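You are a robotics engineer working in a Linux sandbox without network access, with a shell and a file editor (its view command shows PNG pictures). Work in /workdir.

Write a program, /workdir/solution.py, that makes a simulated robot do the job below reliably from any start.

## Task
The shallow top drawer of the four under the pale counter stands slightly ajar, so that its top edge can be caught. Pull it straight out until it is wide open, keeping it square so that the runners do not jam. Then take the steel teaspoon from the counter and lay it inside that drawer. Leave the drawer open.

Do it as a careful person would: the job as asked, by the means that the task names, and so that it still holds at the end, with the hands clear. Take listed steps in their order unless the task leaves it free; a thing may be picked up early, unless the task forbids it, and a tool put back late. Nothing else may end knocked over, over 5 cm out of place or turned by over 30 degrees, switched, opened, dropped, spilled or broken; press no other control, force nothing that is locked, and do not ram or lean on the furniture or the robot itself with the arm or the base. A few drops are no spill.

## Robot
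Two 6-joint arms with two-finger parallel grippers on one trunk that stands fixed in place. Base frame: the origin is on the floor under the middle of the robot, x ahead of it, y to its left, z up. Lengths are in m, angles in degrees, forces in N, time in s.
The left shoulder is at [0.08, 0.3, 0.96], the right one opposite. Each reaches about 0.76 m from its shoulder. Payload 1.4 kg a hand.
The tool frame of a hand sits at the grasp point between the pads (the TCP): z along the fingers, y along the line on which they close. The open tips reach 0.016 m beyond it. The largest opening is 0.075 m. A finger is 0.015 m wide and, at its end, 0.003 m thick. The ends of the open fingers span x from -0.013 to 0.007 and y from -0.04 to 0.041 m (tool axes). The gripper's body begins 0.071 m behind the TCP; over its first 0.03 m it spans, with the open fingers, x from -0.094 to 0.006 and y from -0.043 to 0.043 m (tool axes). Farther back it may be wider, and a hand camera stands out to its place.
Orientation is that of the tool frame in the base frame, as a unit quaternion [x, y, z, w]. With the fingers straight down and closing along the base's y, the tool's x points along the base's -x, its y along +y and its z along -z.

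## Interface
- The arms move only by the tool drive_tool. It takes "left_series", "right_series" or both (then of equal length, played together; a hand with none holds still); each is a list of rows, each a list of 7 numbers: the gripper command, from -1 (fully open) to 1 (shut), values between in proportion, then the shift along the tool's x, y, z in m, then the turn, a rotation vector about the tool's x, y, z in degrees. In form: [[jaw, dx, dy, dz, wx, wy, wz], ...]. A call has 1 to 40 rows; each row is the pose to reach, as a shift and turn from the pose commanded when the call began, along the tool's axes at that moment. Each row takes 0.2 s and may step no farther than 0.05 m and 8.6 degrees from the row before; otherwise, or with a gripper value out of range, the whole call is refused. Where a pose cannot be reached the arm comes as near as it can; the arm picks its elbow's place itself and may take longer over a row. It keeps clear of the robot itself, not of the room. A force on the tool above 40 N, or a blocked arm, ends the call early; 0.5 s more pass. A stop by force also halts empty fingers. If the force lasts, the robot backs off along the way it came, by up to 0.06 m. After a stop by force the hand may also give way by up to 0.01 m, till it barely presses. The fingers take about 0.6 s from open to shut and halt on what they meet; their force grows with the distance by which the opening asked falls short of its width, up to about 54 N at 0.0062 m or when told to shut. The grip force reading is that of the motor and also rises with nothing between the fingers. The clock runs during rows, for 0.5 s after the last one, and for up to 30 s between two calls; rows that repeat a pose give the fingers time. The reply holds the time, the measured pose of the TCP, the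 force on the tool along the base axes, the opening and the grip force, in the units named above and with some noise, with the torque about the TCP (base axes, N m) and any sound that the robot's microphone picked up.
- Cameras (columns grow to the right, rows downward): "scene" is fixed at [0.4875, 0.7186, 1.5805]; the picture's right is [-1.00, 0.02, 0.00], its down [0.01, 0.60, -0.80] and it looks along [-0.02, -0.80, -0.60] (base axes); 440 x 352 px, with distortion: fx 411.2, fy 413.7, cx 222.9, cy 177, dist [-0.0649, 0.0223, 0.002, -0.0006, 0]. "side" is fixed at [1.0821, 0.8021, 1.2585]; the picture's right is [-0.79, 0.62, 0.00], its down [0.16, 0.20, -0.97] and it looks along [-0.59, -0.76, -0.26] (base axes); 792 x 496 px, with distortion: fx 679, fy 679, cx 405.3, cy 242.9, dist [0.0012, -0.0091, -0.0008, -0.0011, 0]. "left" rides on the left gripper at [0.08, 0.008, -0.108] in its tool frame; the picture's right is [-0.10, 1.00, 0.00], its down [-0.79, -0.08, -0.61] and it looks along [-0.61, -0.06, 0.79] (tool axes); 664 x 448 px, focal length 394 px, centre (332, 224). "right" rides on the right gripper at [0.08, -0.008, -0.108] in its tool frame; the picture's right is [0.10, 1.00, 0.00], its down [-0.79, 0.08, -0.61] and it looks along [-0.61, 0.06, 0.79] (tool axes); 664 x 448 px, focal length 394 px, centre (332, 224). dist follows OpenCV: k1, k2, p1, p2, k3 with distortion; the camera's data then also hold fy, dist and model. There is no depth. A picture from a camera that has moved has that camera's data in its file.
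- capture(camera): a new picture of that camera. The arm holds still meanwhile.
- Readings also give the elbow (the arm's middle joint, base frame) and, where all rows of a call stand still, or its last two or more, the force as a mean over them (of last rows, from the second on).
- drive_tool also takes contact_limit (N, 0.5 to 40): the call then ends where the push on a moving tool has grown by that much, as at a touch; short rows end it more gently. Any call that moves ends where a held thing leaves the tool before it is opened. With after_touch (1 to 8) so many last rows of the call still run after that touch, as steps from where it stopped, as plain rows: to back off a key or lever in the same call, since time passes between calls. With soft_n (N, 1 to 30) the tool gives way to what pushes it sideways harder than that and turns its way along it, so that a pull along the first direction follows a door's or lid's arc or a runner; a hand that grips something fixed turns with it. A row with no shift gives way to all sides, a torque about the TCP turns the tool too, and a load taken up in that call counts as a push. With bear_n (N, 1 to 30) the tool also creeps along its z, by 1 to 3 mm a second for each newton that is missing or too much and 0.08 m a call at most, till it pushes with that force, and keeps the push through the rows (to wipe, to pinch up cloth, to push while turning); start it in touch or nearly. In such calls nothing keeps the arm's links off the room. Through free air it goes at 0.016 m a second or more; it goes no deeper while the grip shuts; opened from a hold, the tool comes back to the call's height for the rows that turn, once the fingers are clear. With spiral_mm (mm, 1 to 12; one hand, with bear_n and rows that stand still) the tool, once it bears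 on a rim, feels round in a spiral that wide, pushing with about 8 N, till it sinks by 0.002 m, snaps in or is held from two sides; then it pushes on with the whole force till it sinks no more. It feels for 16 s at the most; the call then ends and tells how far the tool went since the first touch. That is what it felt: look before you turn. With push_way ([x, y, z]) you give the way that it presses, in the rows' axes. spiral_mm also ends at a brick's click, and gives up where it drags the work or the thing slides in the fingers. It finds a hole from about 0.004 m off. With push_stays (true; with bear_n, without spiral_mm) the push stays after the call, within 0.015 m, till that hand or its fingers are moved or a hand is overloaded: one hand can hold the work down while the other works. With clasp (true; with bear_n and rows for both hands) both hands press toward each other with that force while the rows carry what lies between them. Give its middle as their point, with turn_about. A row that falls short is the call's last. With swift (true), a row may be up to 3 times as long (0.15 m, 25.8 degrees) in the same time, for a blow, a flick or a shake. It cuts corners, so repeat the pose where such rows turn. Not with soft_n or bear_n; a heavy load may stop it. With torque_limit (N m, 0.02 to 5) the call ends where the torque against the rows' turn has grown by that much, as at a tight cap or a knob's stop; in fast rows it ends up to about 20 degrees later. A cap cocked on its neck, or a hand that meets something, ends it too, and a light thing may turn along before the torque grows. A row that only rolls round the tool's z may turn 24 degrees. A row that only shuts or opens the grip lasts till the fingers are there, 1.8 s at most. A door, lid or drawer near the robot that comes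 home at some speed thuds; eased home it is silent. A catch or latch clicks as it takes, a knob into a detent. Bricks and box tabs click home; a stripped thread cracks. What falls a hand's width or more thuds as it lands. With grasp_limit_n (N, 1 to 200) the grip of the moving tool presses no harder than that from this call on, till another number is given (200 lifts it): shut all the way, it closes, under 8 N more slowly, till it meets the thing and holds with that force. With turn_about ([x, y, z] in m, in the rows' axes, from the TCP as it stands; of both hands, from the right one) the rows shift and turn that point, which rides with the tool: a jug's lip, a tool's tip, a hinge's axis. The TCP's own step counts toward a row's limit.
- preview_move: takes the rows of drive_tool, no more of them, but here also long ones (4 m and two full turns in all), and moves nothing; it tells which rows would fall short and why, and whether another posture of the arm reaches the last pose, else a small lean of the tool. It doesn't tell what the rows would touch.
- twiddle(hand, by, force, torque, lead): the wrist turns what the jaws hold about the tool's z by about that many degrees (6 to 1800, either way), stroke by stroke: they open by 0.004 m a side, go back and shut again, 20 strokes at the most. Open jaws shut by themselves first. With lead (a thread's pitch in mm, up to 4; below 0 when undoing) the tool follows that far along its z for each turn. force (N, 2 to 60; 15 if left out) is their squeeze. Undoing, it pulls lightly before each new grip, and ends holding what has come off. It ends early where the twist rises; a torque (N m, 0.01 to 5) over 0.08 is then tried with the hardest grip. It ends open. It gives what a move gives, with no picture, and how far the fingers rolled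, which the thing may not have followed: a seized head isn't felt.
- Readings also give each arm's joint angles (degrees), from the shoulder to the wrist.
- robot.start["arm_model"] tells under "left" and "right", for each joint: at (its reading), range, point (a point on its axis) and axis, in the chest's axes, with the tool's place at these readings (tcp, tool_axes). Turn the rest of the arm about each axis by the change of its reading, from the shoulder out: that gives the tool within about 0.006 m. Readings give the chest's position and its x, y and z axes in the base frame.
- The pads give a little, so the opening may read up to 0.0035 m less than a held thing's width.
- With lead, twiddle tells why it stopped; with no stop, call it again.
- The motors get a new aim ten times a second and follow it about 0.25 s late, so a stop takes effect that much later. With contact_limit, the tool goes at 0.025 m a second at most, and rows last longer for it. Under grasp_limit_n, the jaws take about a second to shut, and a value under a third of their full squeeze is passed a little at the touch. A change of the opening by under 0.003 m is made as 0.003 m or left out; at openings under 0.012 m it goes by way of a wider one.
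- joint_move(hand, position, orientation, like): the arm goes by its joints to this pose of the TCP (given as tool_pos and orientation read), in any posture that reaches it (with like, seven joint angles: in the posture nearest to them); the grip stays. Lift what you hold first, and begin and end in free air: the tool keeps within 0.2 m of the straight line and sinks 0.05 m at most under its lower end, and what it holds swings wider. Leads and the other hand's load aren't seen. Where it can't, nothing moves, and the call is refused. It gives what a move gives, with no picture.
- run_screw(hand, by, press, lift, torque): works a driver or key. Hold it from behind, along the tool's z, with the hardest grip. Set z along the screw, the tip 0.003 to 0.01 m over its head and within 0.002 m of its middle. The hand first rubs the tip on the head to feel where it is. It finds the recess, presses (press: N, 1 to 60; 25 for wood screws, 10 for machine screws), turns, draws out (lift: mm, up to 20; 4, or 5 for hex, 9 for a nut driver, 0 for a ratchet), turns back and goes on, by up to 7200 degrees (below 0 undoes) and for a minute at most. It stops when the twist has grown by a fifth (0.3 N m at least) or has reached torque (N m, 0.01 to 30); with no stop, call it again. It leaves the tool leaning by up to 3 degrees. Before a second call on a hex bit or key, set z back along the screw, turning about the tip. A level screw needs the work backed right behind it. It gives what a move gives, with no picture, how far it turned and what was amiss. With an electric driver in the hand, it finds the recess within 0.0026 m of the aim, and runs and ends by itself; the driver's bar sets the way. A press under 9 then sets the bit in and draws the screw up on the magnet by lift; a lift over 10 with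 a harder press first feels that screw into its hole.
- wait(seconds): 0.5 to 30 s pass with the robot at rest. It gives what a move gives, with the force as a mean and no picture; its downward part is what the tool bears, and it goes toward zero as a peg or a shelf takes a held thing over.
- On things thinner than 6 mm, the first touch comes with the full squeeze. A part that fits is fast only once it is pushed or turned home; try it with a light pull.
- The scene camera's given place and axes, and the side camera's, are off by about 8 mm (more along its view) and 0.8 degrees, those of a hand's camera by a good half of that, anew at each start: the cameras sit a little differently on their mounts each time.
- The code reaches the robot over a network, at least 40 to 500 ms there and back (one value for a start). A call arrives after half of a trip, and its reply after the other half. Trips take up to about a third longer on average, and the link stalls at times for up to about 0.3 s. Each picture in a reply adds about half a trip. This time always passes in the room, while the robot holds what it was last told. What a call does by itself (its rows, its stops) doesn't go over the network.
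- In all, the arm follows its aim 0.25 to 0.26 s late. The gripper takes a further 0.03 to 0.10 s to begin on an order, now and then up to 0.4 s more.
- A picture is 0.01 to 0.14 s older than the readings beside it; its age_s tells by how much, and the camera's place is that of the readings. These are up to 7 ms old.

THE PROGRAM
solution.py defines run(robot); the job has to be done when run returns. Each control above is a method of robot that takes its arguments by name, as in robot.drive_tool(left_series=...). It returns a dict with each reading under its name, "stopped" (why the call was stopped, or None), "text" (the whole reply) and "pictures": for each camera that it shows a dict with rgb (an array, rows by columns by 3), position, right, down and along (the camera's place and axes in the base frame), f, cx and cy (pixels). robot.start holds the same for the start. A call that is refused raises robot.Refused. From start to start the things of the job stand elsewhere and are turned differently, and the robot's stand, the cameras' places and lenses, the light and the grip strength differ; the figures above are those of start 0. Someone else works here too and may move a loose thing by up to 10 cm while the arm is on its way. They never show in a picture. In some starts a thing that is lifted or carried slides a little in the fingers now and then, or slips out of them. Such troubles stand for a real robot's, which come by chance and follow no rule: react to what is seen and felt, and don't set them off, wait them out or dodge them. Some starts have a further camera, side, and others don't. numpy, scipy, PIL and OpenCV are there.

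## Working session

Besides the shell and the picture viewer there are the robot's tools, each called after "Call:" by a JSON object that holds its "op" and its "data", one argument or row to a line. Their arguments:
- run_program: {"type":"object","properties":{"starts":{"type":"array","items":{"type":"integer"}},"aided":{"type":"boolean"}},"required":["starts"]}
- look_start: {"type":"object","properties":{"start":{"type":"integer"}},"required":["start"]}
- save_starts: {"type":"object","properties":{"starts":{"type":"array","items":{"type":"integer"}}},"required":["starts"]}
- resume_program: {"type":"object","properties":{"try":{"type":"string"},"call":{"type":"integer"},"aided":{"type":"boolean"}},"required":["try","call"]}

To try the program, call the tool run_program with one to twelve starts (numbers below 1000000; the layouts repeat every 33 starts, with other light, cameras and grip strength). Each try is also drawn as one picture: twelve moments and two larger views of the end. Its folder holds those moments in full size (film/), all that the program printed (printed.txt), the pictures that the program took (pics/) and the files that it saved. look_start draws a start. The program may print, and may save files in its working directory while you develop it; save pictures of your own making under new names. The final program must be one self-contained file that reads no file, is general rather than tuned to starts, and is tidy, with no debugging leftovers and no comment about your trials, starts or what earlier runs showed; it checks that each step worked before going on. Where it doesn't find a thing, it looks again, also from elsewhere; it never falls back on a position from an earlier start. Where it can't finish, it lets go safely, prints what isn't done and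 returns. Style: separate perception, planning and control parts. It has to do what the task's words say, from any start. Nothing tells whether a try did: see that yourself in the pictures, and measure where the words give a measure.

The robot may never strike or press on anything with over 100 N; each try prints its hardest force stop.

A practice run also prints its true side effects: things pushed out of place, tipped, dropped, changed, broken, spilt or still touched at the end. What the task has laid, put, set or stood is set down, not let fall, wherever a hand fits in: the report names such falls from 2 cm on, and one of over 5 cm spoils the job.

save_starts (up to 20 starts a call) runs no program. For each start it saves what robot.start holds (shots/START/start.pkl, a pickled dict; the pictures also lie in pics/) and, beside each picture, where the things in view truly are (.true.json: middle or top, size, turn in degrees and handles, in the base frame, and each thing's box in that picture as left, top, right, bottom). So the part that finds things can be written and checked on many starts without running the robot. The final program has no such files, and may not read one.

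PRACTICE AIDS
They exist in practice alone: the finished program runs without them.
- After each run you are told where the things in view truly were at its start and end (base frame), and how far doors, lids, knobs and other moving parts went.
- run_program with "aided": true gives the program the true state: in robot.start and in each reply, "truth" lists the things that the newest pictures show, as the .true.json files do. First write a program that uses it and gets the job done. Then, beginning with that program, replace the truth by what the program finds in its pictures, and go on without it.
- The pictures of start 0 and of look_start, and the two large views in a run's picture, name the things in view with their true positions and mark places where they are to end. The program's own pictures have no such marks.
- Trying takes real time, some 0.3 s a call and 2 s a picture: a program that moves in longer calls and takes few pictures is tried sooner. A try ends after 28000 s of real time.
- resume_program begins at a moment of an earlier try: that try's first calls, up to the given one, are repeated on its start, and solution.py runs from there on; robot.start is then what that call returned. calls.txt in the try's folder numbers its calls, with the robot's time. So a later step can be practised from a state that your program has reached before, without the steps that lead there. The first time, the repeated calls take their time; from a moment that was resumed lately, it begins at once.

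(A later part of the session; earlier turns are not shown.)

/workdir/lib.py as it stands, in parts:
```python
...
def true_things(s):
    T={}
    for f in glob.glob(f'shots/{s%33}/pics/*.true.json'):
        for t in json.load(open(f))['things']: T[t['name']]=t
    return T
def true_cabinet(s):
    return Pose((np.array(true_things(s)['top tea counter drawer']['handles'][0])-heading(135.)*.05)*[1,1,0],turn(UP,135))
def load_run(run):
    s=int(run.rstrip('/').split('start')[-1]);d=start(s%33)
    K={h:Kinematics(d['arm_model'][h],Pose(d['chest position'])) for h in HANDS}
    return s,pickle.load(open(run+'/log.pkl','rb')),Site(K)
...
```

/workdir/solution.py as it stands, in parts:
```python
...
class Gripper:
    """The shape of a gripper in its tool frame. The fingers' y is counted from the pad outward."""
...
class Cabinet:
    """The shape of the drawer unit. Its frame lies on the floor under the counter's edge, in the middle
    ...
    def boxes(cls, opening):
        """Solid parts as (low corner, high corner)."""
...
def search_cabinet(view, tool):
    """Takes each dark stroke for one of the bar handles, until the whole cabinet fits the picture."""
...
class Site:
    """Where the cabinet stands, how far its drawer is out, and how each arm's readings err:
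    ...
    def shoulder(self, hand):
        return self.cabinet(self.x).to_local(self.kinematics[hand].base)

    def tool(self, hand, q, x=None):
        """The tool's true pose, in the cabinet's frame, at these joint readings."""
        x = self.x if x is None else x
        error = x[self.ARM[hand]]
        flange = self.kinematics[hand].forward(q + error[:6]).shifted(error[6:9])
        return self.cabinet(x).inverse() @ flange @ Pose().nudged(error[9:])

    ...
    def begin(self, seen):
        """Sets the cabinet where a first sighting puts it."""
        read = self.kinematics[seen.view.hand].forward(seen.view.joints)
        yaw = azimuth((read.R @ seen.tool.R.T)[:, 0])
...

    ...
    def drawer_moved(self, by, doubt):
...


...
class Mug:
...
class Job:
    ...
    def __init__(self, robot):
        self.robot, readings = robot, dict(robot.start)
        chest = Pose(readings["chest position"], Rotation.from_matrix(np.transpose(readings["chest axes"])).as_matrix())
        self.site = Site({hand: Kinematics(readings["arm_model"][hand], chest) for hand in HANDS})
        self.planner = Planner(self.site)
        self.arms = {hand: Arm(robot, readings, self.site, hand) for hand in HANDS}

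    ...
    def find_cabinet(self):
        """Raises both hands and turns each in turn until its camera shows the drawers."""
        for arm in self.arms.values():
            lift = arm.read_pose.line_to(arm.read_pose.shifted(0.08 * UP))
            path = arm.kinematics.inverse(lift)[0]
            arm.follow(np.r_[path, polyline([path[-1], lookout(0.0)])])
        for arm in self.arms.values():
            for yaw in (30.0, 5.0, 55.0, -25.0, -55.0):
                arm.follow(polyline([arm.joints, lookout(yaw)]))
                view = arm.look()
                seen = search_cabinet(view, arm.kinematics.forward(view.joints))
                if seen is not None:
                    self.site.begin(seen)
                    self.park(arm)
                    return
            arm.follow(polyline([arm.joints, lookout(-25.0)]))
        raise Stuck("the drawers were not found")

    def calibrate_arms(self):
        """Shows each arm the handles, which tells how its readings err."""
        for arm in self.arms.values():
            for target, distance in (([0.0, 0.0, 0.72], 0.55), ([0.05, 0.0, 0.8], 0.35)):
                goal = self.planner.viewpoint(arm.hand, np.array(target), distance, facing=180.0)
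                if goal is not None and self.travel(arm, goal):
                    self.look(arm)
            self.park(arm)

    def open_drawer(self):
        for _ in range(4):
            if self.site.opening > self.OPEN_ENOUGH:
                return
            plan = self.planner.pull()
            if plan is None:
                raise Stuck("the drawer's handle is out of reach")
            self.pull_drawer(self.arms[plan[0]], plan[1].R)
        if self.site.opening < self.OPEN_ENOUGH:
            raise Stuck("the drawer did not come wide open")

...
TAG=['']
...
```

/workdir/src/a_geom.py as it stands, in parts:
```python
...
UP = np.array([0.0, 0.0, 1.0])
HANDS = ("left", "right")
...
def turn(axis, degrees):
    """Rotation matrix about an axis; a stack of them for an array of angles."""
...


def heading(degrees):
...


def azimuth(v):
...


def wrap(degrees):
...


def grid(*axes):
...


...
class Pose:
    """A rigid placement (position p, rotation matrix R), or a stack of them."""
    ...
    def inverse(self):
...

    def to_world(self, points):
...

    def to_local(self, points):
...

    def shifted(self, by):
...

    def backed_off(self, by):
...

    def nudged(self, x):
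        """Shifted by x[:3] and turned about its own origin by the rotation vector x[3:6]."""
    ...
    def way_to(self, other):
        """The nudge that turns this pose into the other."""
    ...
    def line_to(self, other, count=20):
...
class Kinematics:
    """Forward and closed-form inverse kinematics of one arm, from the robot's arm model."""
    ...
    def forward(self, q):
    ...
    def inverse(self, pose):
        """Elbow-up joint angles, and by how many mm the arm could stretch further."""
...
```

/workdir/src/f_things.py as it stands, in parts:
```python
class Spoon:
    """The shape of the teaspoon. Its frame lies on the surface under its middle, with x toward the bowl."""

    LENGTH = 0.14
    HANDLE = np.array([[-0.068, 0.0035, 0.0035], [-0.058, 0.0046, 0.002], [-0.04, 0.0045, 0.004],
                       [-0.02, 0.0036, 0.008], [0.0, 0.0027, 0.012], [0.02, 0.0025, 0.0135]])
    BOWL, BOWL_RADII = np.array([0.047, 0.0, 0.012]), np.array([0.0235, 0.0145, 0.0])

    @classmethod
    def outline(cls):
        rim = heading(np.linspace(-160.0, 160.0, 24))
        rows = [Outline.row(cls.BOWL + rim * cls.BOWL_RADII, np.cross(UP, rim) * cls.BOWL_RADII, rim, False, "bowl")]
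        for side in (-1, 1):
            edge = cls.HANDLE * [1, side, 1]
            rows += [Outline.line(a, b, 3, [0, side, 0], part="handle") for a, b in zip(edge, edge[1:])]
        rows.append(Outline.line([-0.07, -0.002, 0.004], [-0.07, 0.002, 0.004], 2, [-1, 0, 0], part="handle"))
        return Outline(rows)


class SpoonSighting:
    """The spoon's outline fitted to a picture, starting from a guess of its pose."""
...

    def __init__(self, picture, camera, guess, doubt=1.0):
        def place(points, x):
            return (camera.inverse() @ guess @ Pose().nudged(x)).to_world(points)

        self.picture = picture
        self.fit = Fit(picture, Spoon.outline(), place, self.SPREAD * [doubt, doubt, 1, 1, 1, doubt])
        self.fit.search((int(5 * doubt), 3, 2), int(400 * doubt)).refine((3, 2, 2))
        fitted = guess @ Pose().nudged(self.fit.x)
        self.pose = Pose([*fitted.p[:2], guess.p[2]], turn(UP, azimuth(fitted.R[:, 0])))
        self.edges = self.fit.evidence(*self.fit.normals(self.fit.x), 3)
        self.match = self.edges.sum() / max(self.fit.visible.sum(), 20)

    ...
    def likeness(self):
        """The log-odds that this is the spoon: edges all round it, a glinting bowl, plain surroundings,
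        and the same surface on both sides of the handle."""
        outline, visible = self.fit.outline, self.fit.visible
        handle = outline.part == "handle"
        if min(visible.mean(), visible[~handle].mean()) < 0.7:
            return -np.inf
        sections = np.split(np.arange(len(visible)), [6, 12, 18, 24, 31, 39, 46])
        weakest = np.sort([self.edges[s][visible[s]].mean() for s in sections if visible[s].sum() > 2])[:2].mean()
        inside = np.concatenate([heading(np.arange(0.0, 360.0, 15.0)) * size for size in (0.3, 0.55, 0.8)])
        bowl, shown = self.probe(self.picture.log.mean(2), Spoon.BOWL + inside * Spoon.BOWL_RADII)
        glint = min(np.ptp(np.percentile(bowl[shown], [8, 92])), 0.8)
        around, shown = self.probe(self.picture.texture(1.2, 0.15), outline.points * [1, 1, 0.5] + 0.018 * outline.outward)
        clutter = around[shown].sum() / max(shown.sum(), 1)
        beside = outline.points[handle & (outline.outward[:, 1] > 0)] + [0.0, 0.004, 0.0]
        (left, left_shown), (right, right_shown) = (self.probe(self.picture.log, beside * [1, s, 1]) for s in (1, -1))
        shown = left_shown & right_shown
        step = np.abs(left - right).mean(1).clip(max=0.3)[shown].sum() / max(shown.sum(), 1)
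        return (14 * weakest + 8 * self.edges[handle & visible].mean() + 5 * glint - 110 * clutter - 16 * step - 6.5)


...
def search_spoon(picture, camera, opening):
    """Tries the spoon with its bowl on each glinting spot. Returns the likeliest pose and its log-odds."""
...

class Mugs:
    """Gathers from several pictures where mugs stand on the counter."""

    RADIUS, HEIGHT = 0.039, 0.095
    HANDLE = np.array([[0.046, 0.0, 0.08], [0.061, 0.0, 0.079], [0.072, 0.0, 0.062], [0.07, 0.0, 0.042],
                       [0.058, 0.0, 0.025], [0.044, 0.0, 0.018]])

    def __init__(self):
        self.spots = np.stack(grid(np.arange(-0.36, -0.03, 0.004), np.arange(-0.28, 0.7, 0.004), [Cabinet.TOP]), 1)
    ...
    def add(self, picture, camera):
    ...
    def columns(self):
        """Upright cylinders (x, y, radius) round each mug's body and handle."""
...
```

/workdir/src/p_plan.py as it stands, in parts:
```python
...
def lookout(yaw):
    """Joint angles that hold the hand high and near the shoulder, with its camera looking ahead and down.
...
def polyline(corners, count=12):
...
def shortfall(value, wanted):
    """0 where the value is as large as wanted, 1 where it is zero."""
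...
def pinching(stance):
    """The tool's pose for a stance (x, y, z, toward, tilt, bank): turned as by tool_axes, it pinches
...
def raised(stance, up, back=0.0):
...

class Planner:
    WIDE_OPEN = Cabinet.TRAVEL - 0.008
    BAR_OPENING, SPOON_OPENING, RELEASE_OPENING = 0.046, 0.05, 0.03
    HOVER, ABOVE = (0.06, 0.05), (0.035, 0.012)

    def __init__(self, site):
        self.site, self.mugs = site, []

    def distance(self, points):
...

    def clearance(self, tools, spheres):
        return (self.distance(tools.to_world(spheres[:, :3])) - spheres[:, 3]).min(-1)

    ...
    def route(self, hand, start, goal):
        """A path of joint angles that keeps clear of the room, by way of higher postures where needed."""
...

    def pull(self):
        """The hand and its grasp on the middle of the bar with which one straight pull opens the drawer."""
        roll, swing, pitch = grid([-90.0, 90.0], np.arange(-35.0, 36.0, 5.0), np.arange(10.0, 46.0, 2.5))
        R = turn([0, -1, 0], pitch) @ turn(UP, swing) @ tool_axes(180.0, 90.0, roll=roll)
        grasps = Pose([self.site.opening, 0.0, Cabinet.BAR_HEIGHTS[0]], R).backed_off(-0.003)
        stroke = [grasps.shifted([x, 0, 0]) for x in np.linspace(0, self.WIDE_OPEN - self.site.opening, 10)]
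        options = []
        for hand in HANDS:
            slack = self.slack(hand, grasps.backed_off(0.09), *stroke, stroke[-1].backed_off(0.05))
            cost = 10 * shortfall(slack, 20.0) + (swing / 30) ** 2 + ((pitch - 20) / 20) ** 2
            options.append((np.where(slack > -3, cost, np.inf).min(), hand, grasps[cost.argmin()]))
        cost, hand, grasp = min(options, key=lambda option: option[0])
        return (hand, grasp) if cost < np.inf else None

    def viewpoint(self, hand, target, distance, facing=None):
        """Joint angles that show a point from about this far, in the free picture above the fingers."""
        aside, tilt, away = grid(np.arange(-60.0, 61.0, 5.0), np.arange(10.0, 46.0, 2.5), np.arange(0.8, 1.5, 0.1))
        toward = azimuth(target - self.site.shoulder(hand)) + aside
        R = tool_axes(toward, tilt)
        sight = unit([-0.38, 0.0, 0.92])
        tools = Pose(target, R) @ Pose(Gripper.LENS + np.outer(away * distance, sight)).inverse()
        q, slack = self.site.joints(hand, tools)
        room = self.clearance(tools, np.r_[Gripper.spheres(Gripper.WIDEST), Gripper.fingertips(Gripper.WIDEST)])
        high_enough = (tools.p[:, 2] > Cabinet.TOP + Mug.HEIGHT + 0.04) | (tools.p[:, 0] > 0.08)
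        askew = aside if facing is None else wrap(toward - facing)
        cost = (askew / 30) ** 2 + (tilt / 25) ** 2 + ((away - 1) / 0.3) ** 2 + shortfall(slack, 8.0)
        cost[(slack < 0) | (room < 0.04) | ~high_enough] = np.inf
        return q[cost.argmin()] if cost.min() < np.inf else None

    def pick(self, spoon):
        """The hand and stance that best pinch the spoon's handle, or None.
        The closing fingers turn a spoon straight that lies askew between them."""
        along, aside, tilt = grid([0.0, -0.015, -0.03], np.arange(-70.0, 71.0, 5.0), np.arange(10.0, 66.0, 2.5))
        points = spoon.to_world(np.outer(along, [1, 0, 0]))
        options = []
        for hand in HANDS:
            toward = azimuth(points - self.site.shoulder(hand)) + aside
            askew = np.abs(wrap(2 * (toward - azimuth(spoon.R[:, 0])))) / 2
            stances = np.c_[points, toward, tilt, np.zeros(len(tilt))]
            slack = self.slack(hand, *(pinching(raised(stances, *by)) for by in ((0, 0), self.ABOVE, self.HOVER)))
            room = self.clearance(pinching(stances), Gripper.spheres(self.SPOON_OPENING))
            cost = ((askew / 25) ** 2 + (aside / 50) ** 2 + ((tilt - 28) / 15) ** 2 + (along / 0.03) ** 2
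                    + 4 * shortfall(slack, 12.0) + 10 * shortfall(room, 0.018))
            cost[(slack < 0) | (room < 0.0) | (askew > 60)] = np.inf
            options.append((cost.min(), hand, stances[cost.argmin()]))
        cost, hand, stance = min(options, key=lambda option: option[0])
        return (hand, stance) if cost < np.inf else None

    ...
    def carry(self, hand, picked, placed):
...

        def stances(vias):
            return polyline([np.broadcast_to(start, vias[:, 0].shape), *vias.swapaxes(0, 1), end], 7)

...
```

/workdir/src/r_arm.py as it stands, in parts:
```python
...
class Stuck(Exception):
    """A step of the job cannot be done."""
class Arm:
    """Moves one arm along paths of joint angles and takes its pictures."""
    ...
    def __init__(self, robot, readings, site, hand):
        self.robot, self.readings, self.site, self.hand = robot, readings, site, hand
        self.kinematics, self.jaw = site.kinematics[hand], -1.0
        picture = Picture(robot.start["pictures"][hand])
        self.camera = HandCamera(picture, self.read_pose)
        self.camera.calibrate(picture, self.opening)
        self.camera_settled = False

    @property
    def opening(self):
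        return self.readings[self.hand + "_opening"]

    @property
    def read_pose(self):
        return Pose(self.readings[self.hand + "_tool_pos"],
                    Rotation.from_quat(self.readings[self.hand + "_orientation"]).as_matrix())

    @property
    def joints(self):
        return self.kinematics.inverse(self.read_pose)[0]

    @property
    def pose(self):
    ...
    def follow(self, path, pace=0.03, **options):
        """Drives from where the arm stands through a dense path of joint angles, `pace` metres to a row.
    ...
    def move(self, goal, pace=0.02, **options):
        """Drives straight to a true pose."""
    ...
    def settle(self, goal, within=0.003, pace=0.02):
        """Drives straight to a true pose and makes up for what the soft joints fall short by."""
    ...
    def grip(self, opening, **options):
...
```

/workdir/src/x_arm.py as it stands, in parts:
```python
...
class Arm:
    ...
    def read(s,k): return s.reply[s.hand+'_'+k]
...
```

```bash
cd /workdir && python - <<'E'
import re
p='/workdir/src/f_things.py';s=open(p).read()
s=s.replace('''    def __init__(self, picture, camera, guess, doubt=1.0):
        def place(points, x):
            return (camera.inverse() @ guess @ Pose().nudged(x)).to_world(points)
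''','''    def __init__(self, picture, camera, guess, doubt=1.0, face=Spoon.FACE_UP):
        def place(points, x):
            return (camera.inverse() @ guess @ Pose().nudged(x) @ face).to_world(points)
''')
s=s.replace('''np.array([0.0235, 0.0145, 0.0])

''','''np.array([0.0235, 0.0145, 0.0])
    FACE_UP, FACE_DOWN = Pose(), Pose([0.0, 0.0, 0.0135], turn([1, 0, 0], 180.0))

''')
s=s.replace('''        return (14 * weakest + 8 * self.edges[handle & visible].mean() + 5 * glint - 110 * clutter - 16 * step - 6.5)
''','''        return 14 * weakest + 8 * self.edges[handle & visible].mean() + 5 * glint - 110 * clutter - 16 * step - 6.5
''')
s=s.replace('''class Mugs:''','''def track_spoon(picture, camera, expected):
    """The spoon's pose if a close picture shows it about where it is expected, else None."""
    seen = max((SpoonSighting(picture, camera, expected, 1.6, face) for face in (Spoon.FACE_UP, Spoon.FACE_DOWN)),
               key=lambda sighting: sighting.match)
    return seen.pose if seen.match > 0.45 and alike(seen.pose, expected) else None


def alike(one, other):
    """Whether two poses of the spoon are the same, as far as pictures tell."""
    way = one.way_to(other)
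    return np.linalg.norm(way[:3]) < 0.018 and abs(way[5]) < np.radians(15.0)


class Mugs:''')
open(p,'w').write(s)

p='/workdir/src/p_plan.py';s=open(p).read()
a=s.index('class Planner:');b=s.index('    def clearance(')
s=s[:a]+'''class Grasp:
    """How a hand pinches the spoon: its stance, and how far ahead of the fingertips the spoon's middle comes to lie."""

    def __init__(self, hand, stance, ahead):
        self.hand, self.stance, self.ahead = hand, stance, ahead

    def spoon_points(self, stances):
        """Points along the held spoon at a stance or a stack of them."""
        along = self.ahead + np.linspace(-0.55, 0.55, 5) * Spoon.LENGTH
        return stances[..., None, :3] + along[:, None] * heading(stances[..., 3, None])


class Planner:
    PLATFORM_FRONT = 0.16
    BAR_OPENING, SPOON_OPENING, RELEASE_OPENING = 0.046, 0.05, 0.03
    HOVER, ABOVE = (0.06, 0.05), (0.035, 0.012)

    def __init__(self, site):
        self.site, self.columns = site, []

    def distance(self, points):
        """Signed distance from points to the nearest part of the cabinet or of a mug."""
        x, z = self.site.opening, Cabinet.BAR_HEIGHTS[0]
        bar = [[x + Cabinet.FACE, -Cabinet.BAR_HALF, z - 0.006], [x + 0.006, Cabinet.BAR_HALF, z + 0.006]]
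        gaps = [np.maximum(low - points, points - high) for low, high in np.r_[Cabinet.boxes(x), [bar]]]
        for *centre, radius in self.columns:
            aside = np.linalg.norm(points[..., :2] - centre, axis=-1) - radius
            gaps.append(np.stack([aside, points[..., 2] - Cabinet.TOP - Mugs.HEIGHT], -1))
        return np.min([np.linalg.norm(gap.clip(0), axis=-1) + gap.max(-1).clip(max=0) for gap in gaps], 0)

'''+s[b:]
s=s.replace('''    def pull(self):''','''    def room_for_drawer(self):
        """The opening at which a corner of the drawer's front would meet the robot's own platform."""
        cabinet = self.site.cabinet(self.site.x)
        corners = cabinet.to_world([[Cabinet.FACE, side * Cabinet.FRONT_HALF, 0.0] for side in (-1, 1)])
        return (corners[:, 0].min() - self.PLATFORM_FRONT) / max(-cabinet.R[0, 0], 1e-3)

    def wide_open(self):
        return min(Cabinet.TRAVEL - 0.012, self.room_for_drawer() - 0.014)

    def pull(self):''')
s=s.replace('self.WIDE_OPEN - self.site.opening','self.wide_open() - self.site.opening')
s=s.replace('Cabinet.TOP + Mug.HEIGHT + 0.04','Cabinet.TOP + Mugs.HEIGHT + 0.04')
s=s.replace('''    def viewpoint(self, hand, target, distance, facing=None):''','''    def viewpoint(self, hand, target, distance, facing):''')
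s=s.replace('''        askew = aside if facing is None else wrap(toward - facing)
        cost = (askew / 30) ** 2 +''','''        cost = (wrap(toward - facing) / 30) ** 2 +''')
a=s.index('    def pick(self')
s=s[:a]+'''    def viewpoints(self, target):
        """Hands and joint angles that show a point from different sides, the nearer hand first."""
        near, far = sorted(HANDS, key=lambda hand: np.linalg.norm(target - self.site.shoulder(hand)))
        options = [(hand, self.viewpoint(hand, target, distance, azimuth(target - self.site.shoulder(hand)) + aside))
                   for hand, distance, aside in ((near, 0.37, 0.0), (near, 0.33, -25.0), (far, 0.37, 0.0), (near, 0.33, 25.0))]
        return [(hand, q) for hand, q in options if q is not None]

    @staticmethod
    def search_spots(first):
        """Points that cover the counter and the drawer's floor, beginning at the given one or amid the counter."""
        counter = np.stack(grid([-0.1], np.arange(-0.15, 0.66, 0.2), [Cabinet.TOP]), 1)
        spots = np.r_[counter, np.stack(grid([0.07, 0.24], [-0.12, 0.12], [Cabinet.FLOOR]), 1)]
        if first is None:
            first, spots = counter[len(counter) // 2], np.delete(spots, len(counter) // 2, 0)
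        return [first, *spots[np.argsort(np.linalg.norm((spots - first) * [1, 1, 2], axis=1))]]

    def pick(self, spoon):
        """The best grasp on the spoon, or None. The closing fingers turn it straight if it lies askew between them."""
        along, aside, tilt, bank = grid([-0.055, -0.03, -0.015, 0.0, 0.015, Spoon.BOWL[0]], np.arange(-70.0, 71.0, 5.0),
                                        np.arange(10.0, 61.0, 2.5), [-15.0, 0.0, 15.0])
        points = spoon.to_world(np.outer(along, [1, 0, 0]))
        options = []
        for hand in HANDS:
            toward = azimuth(points - self.site.shoulder(hand)) + aside
            askew = np.abs(wrap(2 * (toward - azimuth(spoon.R[:, 0])))) / 2
            stances = np.c_[points, toward, tilt, bank]
            slack = self.slack(hand, *(pinching(raised(stances, *by)) for by in ((0, 0), self.ABOVE, self.HOVER)))
            possible = (slack > 0) & (askew <= 60)
            room = np.zeros(len(stances))
            room[possible] = np.min([self.clearance(pinching(raised(stances[possible], *by)), Gripper.spheres(self.SPOON_OPENING))
                                     for by in ((0, 0), self.ABOVE, self.HOVER)], 0)
            cost = ((askew / 25) ** 2 + (aside / 50) ** 2 + ((tilt - 28) / 15) ** 2 + (along / 0.025) ** 2
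                    + 8 * (along > 0.03) + (bank / 6) ** 2 + 4 * shortfall(slack, 12.0) + 15 * shortfall(room, 0.018))
            cost[room <= 0.0] = np.inf
            best = cost.argmin()
            ahead = -along[best] * np.sign(spoon.R[:, 0] @ heading(toward[best]))
            options.append((cost[best], Grasp(hand, stances[best], ahead)))
        cost, grasp = min(options, key=lambda option: option[0])
        return grasp if cost < np.inf else None

    def place(self, grasp):
        """The stance that lays the spoon on the drawer's floor, away from its walls, or None."""
        hand, picked, front = grasp.hand, grasp.stance, self.site.opening + Cabinet.INNER_FRONT
        x, y, aside, tilt, bank = grid(np.arange(0.1, front, 0.04), np.arange(-0.15, 0.16, 0.015),
                                       np.arange(-60.0, 61.0, 15.0), np.arange(15.0, 46.0, 5.0), [-15.0, 0.0, 15.0])
        points = np.c_[x, y, np.full(len(x), Cabinet.FLOOR)]
        toward = picked[3] + wrap(azimuth(points - self.site.shoulder(hand)) + aside - picked[3])
        stances = np.c_[points, toward, tilt, bank]
        out, across, _ = np.moveaxis(grasp.spoon_points(stances), -1, 0)
        margin = np.min([out, front - out, Cabinet.INNER_HALF - np.abs(across)], 0).min(-1) - 0.012
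        slack = self.slack(hand, pinching(stances), pinching(raised(stances, 0.06)))
        possible = (slack > 0) & (margin > 0)
        room = np.zeros(len(x))
        room[possible] = self.clearance(pinching(stances[possible]), Gripper.spheres(self.RELEASE_OPENING))
        cost = (4 * shortfall(slack, 10.0) + 20 * shortfall(room, 0.025) + 3 * shortfall(margin, 0.05)
                + ((tilt - picked[4]) / 12) ** 2 + ((toward - picked[3]) / 70) ** 2 + (bank / 20) ** 2 + (x / 0.4) ** 2)
        cost[room <= 0.0] = np.inf
        return stances[cost.argmin()] if cost.min() < np.inf else None

    def carry(self, grasp, placed):
        """A low path of joint angles from above the grasp to above the stance in the drawer, which keeps
        the spoon over the counter or the drawer where the arm's reach allows."""
        hand, start, end = grasp.hand, raised(grasp.stance, *self.ABOVE), raised(placed, 0.04)
        spoon = pinching(grasp.stance).to_local(grasp.spoon_points(grasp.stance))
        spheres = np.r_[Gripper.spheres(0.0), np.c_[spoon, np.full(len(spoon), 0.005)]]
'''+s[s.index('''
        def stances(vias):'''):]
open(p,'w').write(s)

p='/workdir/src/r_arm.py';s=open(p).read()
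s=s.replace('''    @property
    def read_pose(self):''','''    @property
    def holds(self):
        return self.jaw == 1.0 and self.opening > 0.0008

    @property
    def read_pose(self):''')
open(p,'w').write(s)
E
cat > src/s_job.py <<'E'


class Job:
    """The steps of the job, each with its check."""

    PARKED = lookout(-25.0)

    def __init__(self, robot):
        readings = dict(robot.start)
        chest = Pose(readings["chest position"], Rotation.from_matrix(np.transpose(readings["chest axes"])).as_matrix())
        self.site = Site({hand: Kinematics(readings["arm_model"][hand], chest) for hand in HANDS})
        self.planner, self.mugs = Planner(self.site), Mugs()
        self.arms = {hand: Arm(robot, readings, self.site, hand) for hand in HANDS}
        self.to_do = ["open the top drawer wide", "lay the teaspoon in the drawer"]
        self.working_arm = self.grasp = None

    def do(self):
        self.find_cabinet()
        self.calibrate_arms()
        self.open_drawer()
        self.to_do.pop(0)
        self.put_spoon_away()
        self.to_do = ["leave the drawer wide open"]
        self.measure_drawer()
        self.open_drawer()
        self.to_do = ["draw the hands clear"]
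        if not self.park():
            raise Stuck("the way is blocked")

    def let_go(self):
        """Puts a held spoon back, opens the fingers and draws the hand clear."""
        arm = self.working_arm
        if arm is not None:
            if self.grasp is not None and arm.holds:
                self.put_back(arm)
            arm.grip(Planner.BAR_OPENING)
            self.park()

    # Moving about

    def travel(self, arm, goal):
        """Takes an arm to the given joint angles, once the other is out of its way."""
        if self.working_arm is not arm:
            self.park()
        self.working_arm = arm
        path = self.planner.route(arm.hand, arm.joints, goal)
        return path is not None and arm.follow(path)

    def park(self):
        arm = self.working_arm
        for _ in range(3):
            if arm is None or self.travel(arm, self.PARKED):
                self.working_arm = None
                return True
            arm.move(arm.pose.backed_off(0.03).shifted(0.04 * UP))
        return False

    def look(self, arm):
        """A new picture, and the camera's pose as the cabinet in it confirms."""
        view = arm.look()
        self.site.observe(view)
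        return view.picture, self.site.camera(view)

    # The drawer

    def find_cabinet(self):
        """Raises both hands and turns each in turn until its camera shows the drawers."""
        for arm in self.arms.values():
            lift = arm.kinematics.inverse(arm.read_pose.line_to(arm.read_pose.shifted(0.08 * UP)))[0]
            arm.follow(np.r_[lift, polyline([lift[-1], lookout(0.0), self.PARKED])])
        for arm in self.arms.values():
            for yaw in (30.0, 5.0, 55.0, 18.0, -25.0, -55.0):
                arm.follow(polyline([arm.joints, lookout(yaw)]))
                view = arm.look()
                seen = search_cabinet(view, arm.kinematics.forward(view.joints))
                if seen is not None:
                    self.site.begin(seen)
                    self.working_arm = arm
                    return
            arm.follow(polyline([arm.joints, self.PARKED]))
        raise Stuck("the drawers were not found")

    def calibrate_arms(self):
        """Shows each arm the handles, which tells how its readings err."""
        for arm in self.arms.values():
            for target, distance in (([0.0, 0.0, 0.72], 0.55), ([0.05, 0.0, 0.8], 0.35)):
                goal = self.planner.viewpoint(arm.hand, np.array(target), distance, 180.0)
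                if goal is not None and self.travel(arm, goal):
                    self.look(arm)

    def drawer_is_open(self):
        return self.planner.wide_open() - 0.025 < self.site.opening < self.planner.room_for_drawer() - 0.003

    def open_drawer(self):
        for _ in range(4):
            if self.drawer_is_open():
                return
            plan = self.planner.pull()
            if plan is None:
                raise Stuck("the drawer's handle is out of reach")
            self.pull_drawer(self.arms[plan[0]], plan[1].R)
        if not self.drawer_is_open():
            raise Stuck("the drawer does not come out far enough")

    def pull_drawer(self, arm, R):
        def on_bar():
            return Pose([self.site.opening, 0.0, Cabinet.BAR_HEIGHTS[0]], R).backed_off(-0.003)

        arm.grip(Planner.BAR_OPENING)
        if not self.travel(arm, self.site.joints(arm.hand, on_bar().backed_off(0.09))[0]):
            return
        self.look(arm)
        arm.settle(on_bar().backed_off(0.04))
        self.look(arm)
        if arm.settle(on_bar(), 0.005, pace=0.01):
            arm.grip(0.0)
            start = arm.pose.p[0]
            if 0.005 < arm.opening < 0.02:
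                self.slide(arm, start + self.planner.wide_open() - self.site.opening)
            self.site.drawer_moved(arm.pose.p[0] - start, 0.02)
        clear = arm.pose.backed_off(0.05)
        arm.grip(0.06)
        arm.move(clear, pace=0.015)
        self.look(arm)

    @staticmethod
    def slide(arm, end):
        """Moves the gripped handle along the runners to x = end, the last of the way slowly."""
        for short, pace in ((0.025, 0.012), (0.0, 0.005), (0.0, 0.005)):
            way = end - arm.pose.p[0]
            if abs(way) > short + 0.004 and not arm.move(arm.pose.shifted([way - np.sign(way) * short, 0, 0]), pace, soft_n=6):
                arm.settle(arm.pose.shifted([-0.012 * np.sign(way), 0, 0]), 0.004, pace=0.005)
                return

    def measure_drawer(self):
        """Looks at the drawer's front to tell anew how far out it is."""
        self.site.drawer_moved(0.0, 0.015)
        front = np.array([self.site.opening + Cabinet.FRONT_BACK, 0.0, Cabinet.WALL_TOP])
        for hand, goal in self.planner.viewpoints(front):
            if self.travel(self.arms[hand], goal):
                self.look(self.arms[hand])
                if self.site.covariance[3, 3] < 0.005 ** 2:
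                    return

    # The spoon

    def put_spoon_away(self):
        spoon, misses, unmoved = self.find_spoon(None), 0, False
        for _ in range(8):
            self.grasp = self.planner.pick(spoon)
            placed = None if self.grasp is None else self.planner.place(self.grasp)
            if placed is None:
                raise Stuck("the teaspoon lies out of reach" if self.grasp is None else "no place in the drawer is in reach")
            arm = self.arms[self.grasp.hand]
            if not self.approach(arm, spoon, unmoved):
                before, spoon = spoon, self.find_spoon(spoon.p)
                unmoved = alike(before, spoon)
                continue
            held = self.pinch(arm, 0.002 + 0.002 * min(misses, 2))
            laid = held and self.carry(arm, placed)
            misses, unmoved = misses + (not held), False
            spoon = self.find_spoon(self.withdraw(arm))
            if laid and spoon.p[2] < Cabinet.WALL_TOP:
                return
        raise Stuck("the teaspoon could not be picked up and laid down")

    def sight_spoon(self, spot, side):
        """Looks at a spot from one of its sides. Returns the pose of what may be the spoon there, and its log-odds."""
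        options = self.planner.viewpoints(spot)
        if options:
            hand, goal = options[side % len(options)]
            if self.travel(self.arms[hand], goal):
                picture, camera = self.look(self.arms[hand])
                self.mugs.add(picture, camera)
                self.planner.columns = self.mugs.columns()
                return search_spoon(picture, camera, self.site.opening)
        return None, -np.inf

    def find_spoon(self, first):
        """Goes over the counter and the drawer until two pictures from different sides agree on the spoon."""
        for side in (0, 2, 3):
            for spot in self.planner.search_spots(first):
                spoon, odds = self.sight_spoon(spot, side)
                for further in (1, 2, 3):
                    if odds < -1.5:
                        break
                    again, more = self.sight_spoon(spoon.p, side + further)
                    if again is not None and alike(spoon, again) and odds + more > 2.0:
                        return again if more > odds - 3.0 else spoon
                    spoon, odds = (again, more) if more > odds - 2.0 else (spoon, odds - 2.0)
        raise Stuck("the teaspoon was not found")

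    def approach(self, arm, spoon, unmoved):
        """Brings the open fingers just over the spoon and corrects the grasp by what the camera shows on the way.
        Returns False where the spoon is no longer seen there, unless it was lately found unmoved."""
        arm.grip(Planner.SPOON_OPENING)
        if not self.travel(arm, self.site.joints(arm.hand, pinching(raised(self.grasp.stance, *Planner.HOVER)))[0]):
            return False
        for last in (False, True):
            picture, camera = self.look(arm)
            seen = track_spoon(picture, camera, spoon)
            other, odds = search_spoon(picture, camera, self.site.opening)
            if odds > 2.0 and not alike(other, spoon) or seen is None and not unmoved:
                return False
            if seen is not None:
                self.grasp.stance[:3] = seen.to_world(spoon.to_local(self.grasp.stance[:3]))
                spoon = seen
            if not last and not arm.settle(pinching(raised(self.grasp.stance, *Planner.ABOVE))):
                return False
        return True

    def pinch(self, arm, depth):
        """Lowers the fingertips onto the surface, shuts them and lifts. Returns whether they hold the spoon."""
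        if arm.settle(pinching(raised(self.grasp.stance, -depth)), pace=0.008):
            arm.grip(0.0)
        if arm.holds:
            arm.settle(pinching(raised(self.grasp.stance, *Planner.ABOVE)), 0.008, pace=0.008)
        return arm.holds

    def carry(self, arm, placed):
        """Takes the spoon into the drawer. Returns whether it was set down there."""
        arrived = arm.follow(self.planner.carry(self.grasp, placed), pace=0.02)
        if arm.holds and not arrived:
            self.put_back(arm)
        return arrived and arm.holds and self.set_down(arm, placed)

    def put_back(self, arm):
        self.travel(arm, self.site.joints(arm.hand, pinching(raised(self.grasp.stance, *Planner.ABOVE)))[0])
        self.set_down(arm, self.grasp.stance)

    @staticmethod
    def set_down(arm, stance):
        """Lowers the spoon onto the surface and lets go. Returns whether it was held all the way down."""
        down = pinching(raised(stance, -0.002))
        arm.settle(pinching(raised(stance, 0.02)), 0.005)
        if not arm.settle(down, pace=0.006) and arm.holds:
            arm.move(down.shifted(0.006 * UP), pace=0.004)
        laid = arm.holds and arm.pose.p[2] < down.p[2] + 0.015
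        arm.grip(Planner.RELEASE_OPENING)
        return laid

    @staticmethod
    def withdraw(arm):
        """Opens the fingers and raises them. Returns the point of the counter or the drawer that lay under them."""
        x, y, z = arm.pose.to_world(Gripper.PINCH_POINT)
        surface = Cabinet.TOP if x < Cabinet.EDGE and z > Cabinet.SLAB_BOTTOM else Cabinet.FLOOR
        if arm.opening < Planner.RELEASE_OPENING - 0.005:
            arm.grip(Planner.RELEASE_OPENING)
        if z < surface + 0.04:
            arm.move(arm.pose.shifted((surface + 0.06 - z) * UP))
        arm.grip(Gripper.WIDEST)
        return np.array([x, y, surface])


def run(robot):
    job = Job(robot)
    try:
        job.do()
    except (Stuck, robot.Refused) as reason:
        print(f"Not done: {', '.join(job.to_do)} ({reason}).")
        with contextlib.suppress(robot.Refused):
            job.let_go()
    else:
        print("Done: the top drawer is wide open and the teaspoon lies in it.")
E
sed -i '1s/^/import contextlib\n\n/' src/a_geom.py; rm src/x_arm.py
cat > src/y_dev.py <<'E'


import pickle,time,traceback
np.set_printoptions(precision=4,suppress=True,linewidth=170)
LOG=[];S=[];TAG=['']
def note(*a): print(*a)
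def say(*a): S.append(' '.join(str(x) for x in a));note('##',*a)
class Spy:
    def __init__(s,robot): s.robot,s.start,s.Refused=robot,robot.start,robot.Refused; s.job=None
    def capture(s,camera):
        s.pending=s.robot.capture(camera=camera);return s.pending
    def drive_tool(s,**kw):
        r=s.robot.drive_tool(**kw);s.t=r['t']
        h='left' if 'left_series' in kw else 'right';rows=kw[h+'_series']
        extra={k:v for k,v in r.items() if not(k.startswith(('left_','right_','chest','stops so')) or k in('text','t','truth','pictures','stopped') or 'joints allow' in k)}
        P=s.job.arms[h].kinematics.inverse(Pose(r[h+'_tool_pos'],Rotation.from_quat(r[h+'_orientation']).as_matrix()))[0]
        note(' ',h[0],'t',r['t'],'n',len(rows),'at',s.job.site.tool(h,P).p.round(4),'q',P.round(),'F',r[h+'_ft_force'],'op',r[h+'_opening'],r[h+'_grasp_force'],r['stopped'] or '',extra or '')
        if r['stopped'] or extra: say('!',TAG[0],r['t'],(r['stopped'] or '')[:90],str(extra)[:110])
        return r
    def __getattr__(s,k): return getattr(s.robot,k)
_look=Arm.look
def look(arm):
    v=_look(arm);r=arm.robot.pending
    LOG.append(dict(hand=arm.hand,pic=r['pictures'][arm.hand],truth=r.get('truth') or [],q=v.joints,opening=arm.opening,mount=(v.mount.p,v.mount.R),x=arm.site.x.copy(),P=arm.site.covariance.copy(),tag=TAG[0]))
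    return v
Arm.look=look
_obs=Site.observe
def observe(site,view):
    before=site.tool(view.hand,view.joints);seen=_obs(site,view)
    if seen is None: note('  look',len(LOG)-1,TAG[0],'none')
    else:
        w=before.way_to(seen.tool);note('  look',len(LOG)-1,TAG[0],'innov',(w[:3]*1e3).round(1),np.degrees(w[3:]).round(1),'share',round(seen.share,2),seen.count,'open',round(site.opening,4))
    LOG[-1].update(x=site.x.copy(),P=site.covariance.copy())
    return seen
Site.observe=observe
def fmt(v):
    if isinstance(v,Pose): return f"({v.p[0]:.3f},{v.p[1]:.3f},{v.p[2]:.2f},{azimuth(v.R[:,0]):.0f})"
    if isinstance(v,Grasp): return f"{v.hand[0]} {fmt(v.stance)} {v.ahead:.3f}"
    if isinstance(v,(tuple,list)): return ' '.join(fmt(a) for a in v)
    if isinstance(v,np.ndarray): return '['+' '.join(f'{a:.3g}' for a in v.ravel())+']'
    return f'{v:.1f}' if isinstance(v,(float,np.floating)) else str(v)
def trace(cls,name,out=say,static=False,extra=None):
    f=getattr(cls,name) if cls else globals()[name]
    def g(*a,**k):
        old=TAG[0]
        if cls is Job: TAG[0]=name
        r=f(*a,**k);TAG[0]=old
        if out: out(name,len(LOG)-1,fmt(r),extra(*a) if extra else '')
        return r
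    if cls: setattr(cls,name,staticmethod(g) if static else g)
    else: globals()[name]=g
for n in('find_cabinet','calibrate_arms','sight_spoon'): trace(Job,n,None)
trace(Job,'pull_drawer',extra=lambda j,*a:f'{j.site.opening:.4f} goal {j.planner.wide_open():.4f}')
trace(Job,'measure_drawer',extra=lambda j:f'{j.site.opening:.4f} +-{j.site.covariance[3,3]**.5:.4f}')
trace(Job,'find_spoon',extra=lambda j,*a:'mugs '+fmt(np.array(j.planner.columns)[::2,:2].round(2)))
trace(Job,'approach',extra=lambda j,*a:fmt(j.grasp));trace(Job,'pinch',extra=lambda j,arm,d:arm.opening);trace(Job,'carry',extra=lambda j,arm,pl:fmt(pl))
trace(None,'search_spoon',note);trace(None,'track_spoon',note)
_init=Job.__init__
def init(job,robot): robot.job=job;_init(job,robot)
Job.__init__=init
_run=run
def run(robot):
    spy=Spy(robot)
    try: _run(spy)
    except Exception: say(traceback.format_exc()[-900:])
    finally:
        with open('log.pkl','wb') as f: pickle.dump(LOG,f)
        print(' '*1500);print('\n'.join(S));print('t',spy.t,'looks',len(LOG),'todo',spy.job.to_do)
E
cat > mk.sh <<'E'
#!/bin/bash
if [ "$1" = final ]; then cat src/[a-w]_*.py > solution.py; else cat src/[a-w]_*.py src/y_dev.py > solution.py; fi; python -m py_compile solution.py
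E
./mk.sh; cat > t14.py <<'E'
exec(open('lib.py').read())
def true_site(s):
    d=start(s);K={h:Kinematics(d['arm_model'][h],Pose(d['chest position'])) for h in HANDS}
    site=Site(K);C=true_cabinet(s);site.x[:4]=*C.p[:2],135,.46;site.x[3]=Planner(site).wide_open()
    return site,C
if __name__=='__main__':
  for s in eval(sys.argv[1]):
    site,C=true_site(s);P=Planner(site);T=true_things(s)
    t=T['teaspoon'];sp=C.inverse()@Pose(np.array(t['centre'])*[1,1,0]+UP*.91,turn(UP,t['yaw']))
    t0=time.time();g=P.pick(sp)
    if g is None: print(s,'no pick');continue
    pl=P.place(g);t1=time.time()
    if pl is None: print(s,'no place');continue
    q=P.carry(g,pl);t2=time.time();tools=site.tool(g.hand,q)
    vp=[''.join(h[0] for h,_ in P.viewpoints(p)) for p in [sp.p,np.array([site.opening+Cabinet.FRONT_BACK,0,Cabinet.WALL_TOP])]+P.search_spots(None)]
    print(s,g.stance.round(2),g.ahead,pl.round(2),site.kinematics[g.hand].slack(q).min().round(1),P.clearance(tools,Gripper.spheres(0)).min().round(3),round(t1-t0,1),round(t2-t1,1),*vp)
E
python t14.py "(0,6,12,21,24,30)"
```

```text
0 [  -0.06    0.23    0.91 -176.67   40.      0.  ] -0.0 [   0.14    0.15    0.77 -169.12   35.      0.  ] 9.5 0.053 0.4 1.2 rrlr llrl rrlr rrlr rrlr rrlr  rrr llrl llrl llrl
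6 [  -0.05    0.07    0.91 -149.31   50.      0.  ] 0.0 [   0.14    0.03    0.77 -152.01   45.      0.  ] 9.1 0.052 0.4 1.2 rrlr llrl rrlr rrlr rrlr rrlr r rrr rrlr llrl llrl
12 [  -0.09    0.24    0.91 -100.56   27.5     0.  ] -0.0 [   0.1     0.04    0.77 -101.66   25.      0.  ] 16.0 0.044 0.7 1.2 rrlr llrl rrlr rrlr rrlr rrlr llrl rrlr llrl llrl llrl
21 [  -0.07    0.15    0.91 -111.53   47.5     0.  ] 0.015 [   0.14    0.06    0.77 -116.05   45.      0.  ] 9.0 0.027 0.3 1.2 rrlr llrl rrlr rrlr rrlr rrlr  rrlr llrl llrl llrl
24 [ -0.06   0.45   0.91 -96.91  27.5    0.  ] 0.0 [   0.22    0.13    0.77 -154.25   40.     15.  ] 6.6 0.019 0.5 1.2 rrlr llrl rrlr rrlr rrlr llrl  rrlr llrl llrl llrl
30 [  -0.05    0.48    0.91 -137.83   27.5     0.  ] 0.0 [   0.14    0.13    0.77 -167.15   25.     15.  ] 6.5 0.046 0.7 1.2 rrlr llrl rrlr rrlr rrlr rrlr  rrr llrl llrl llrl
```

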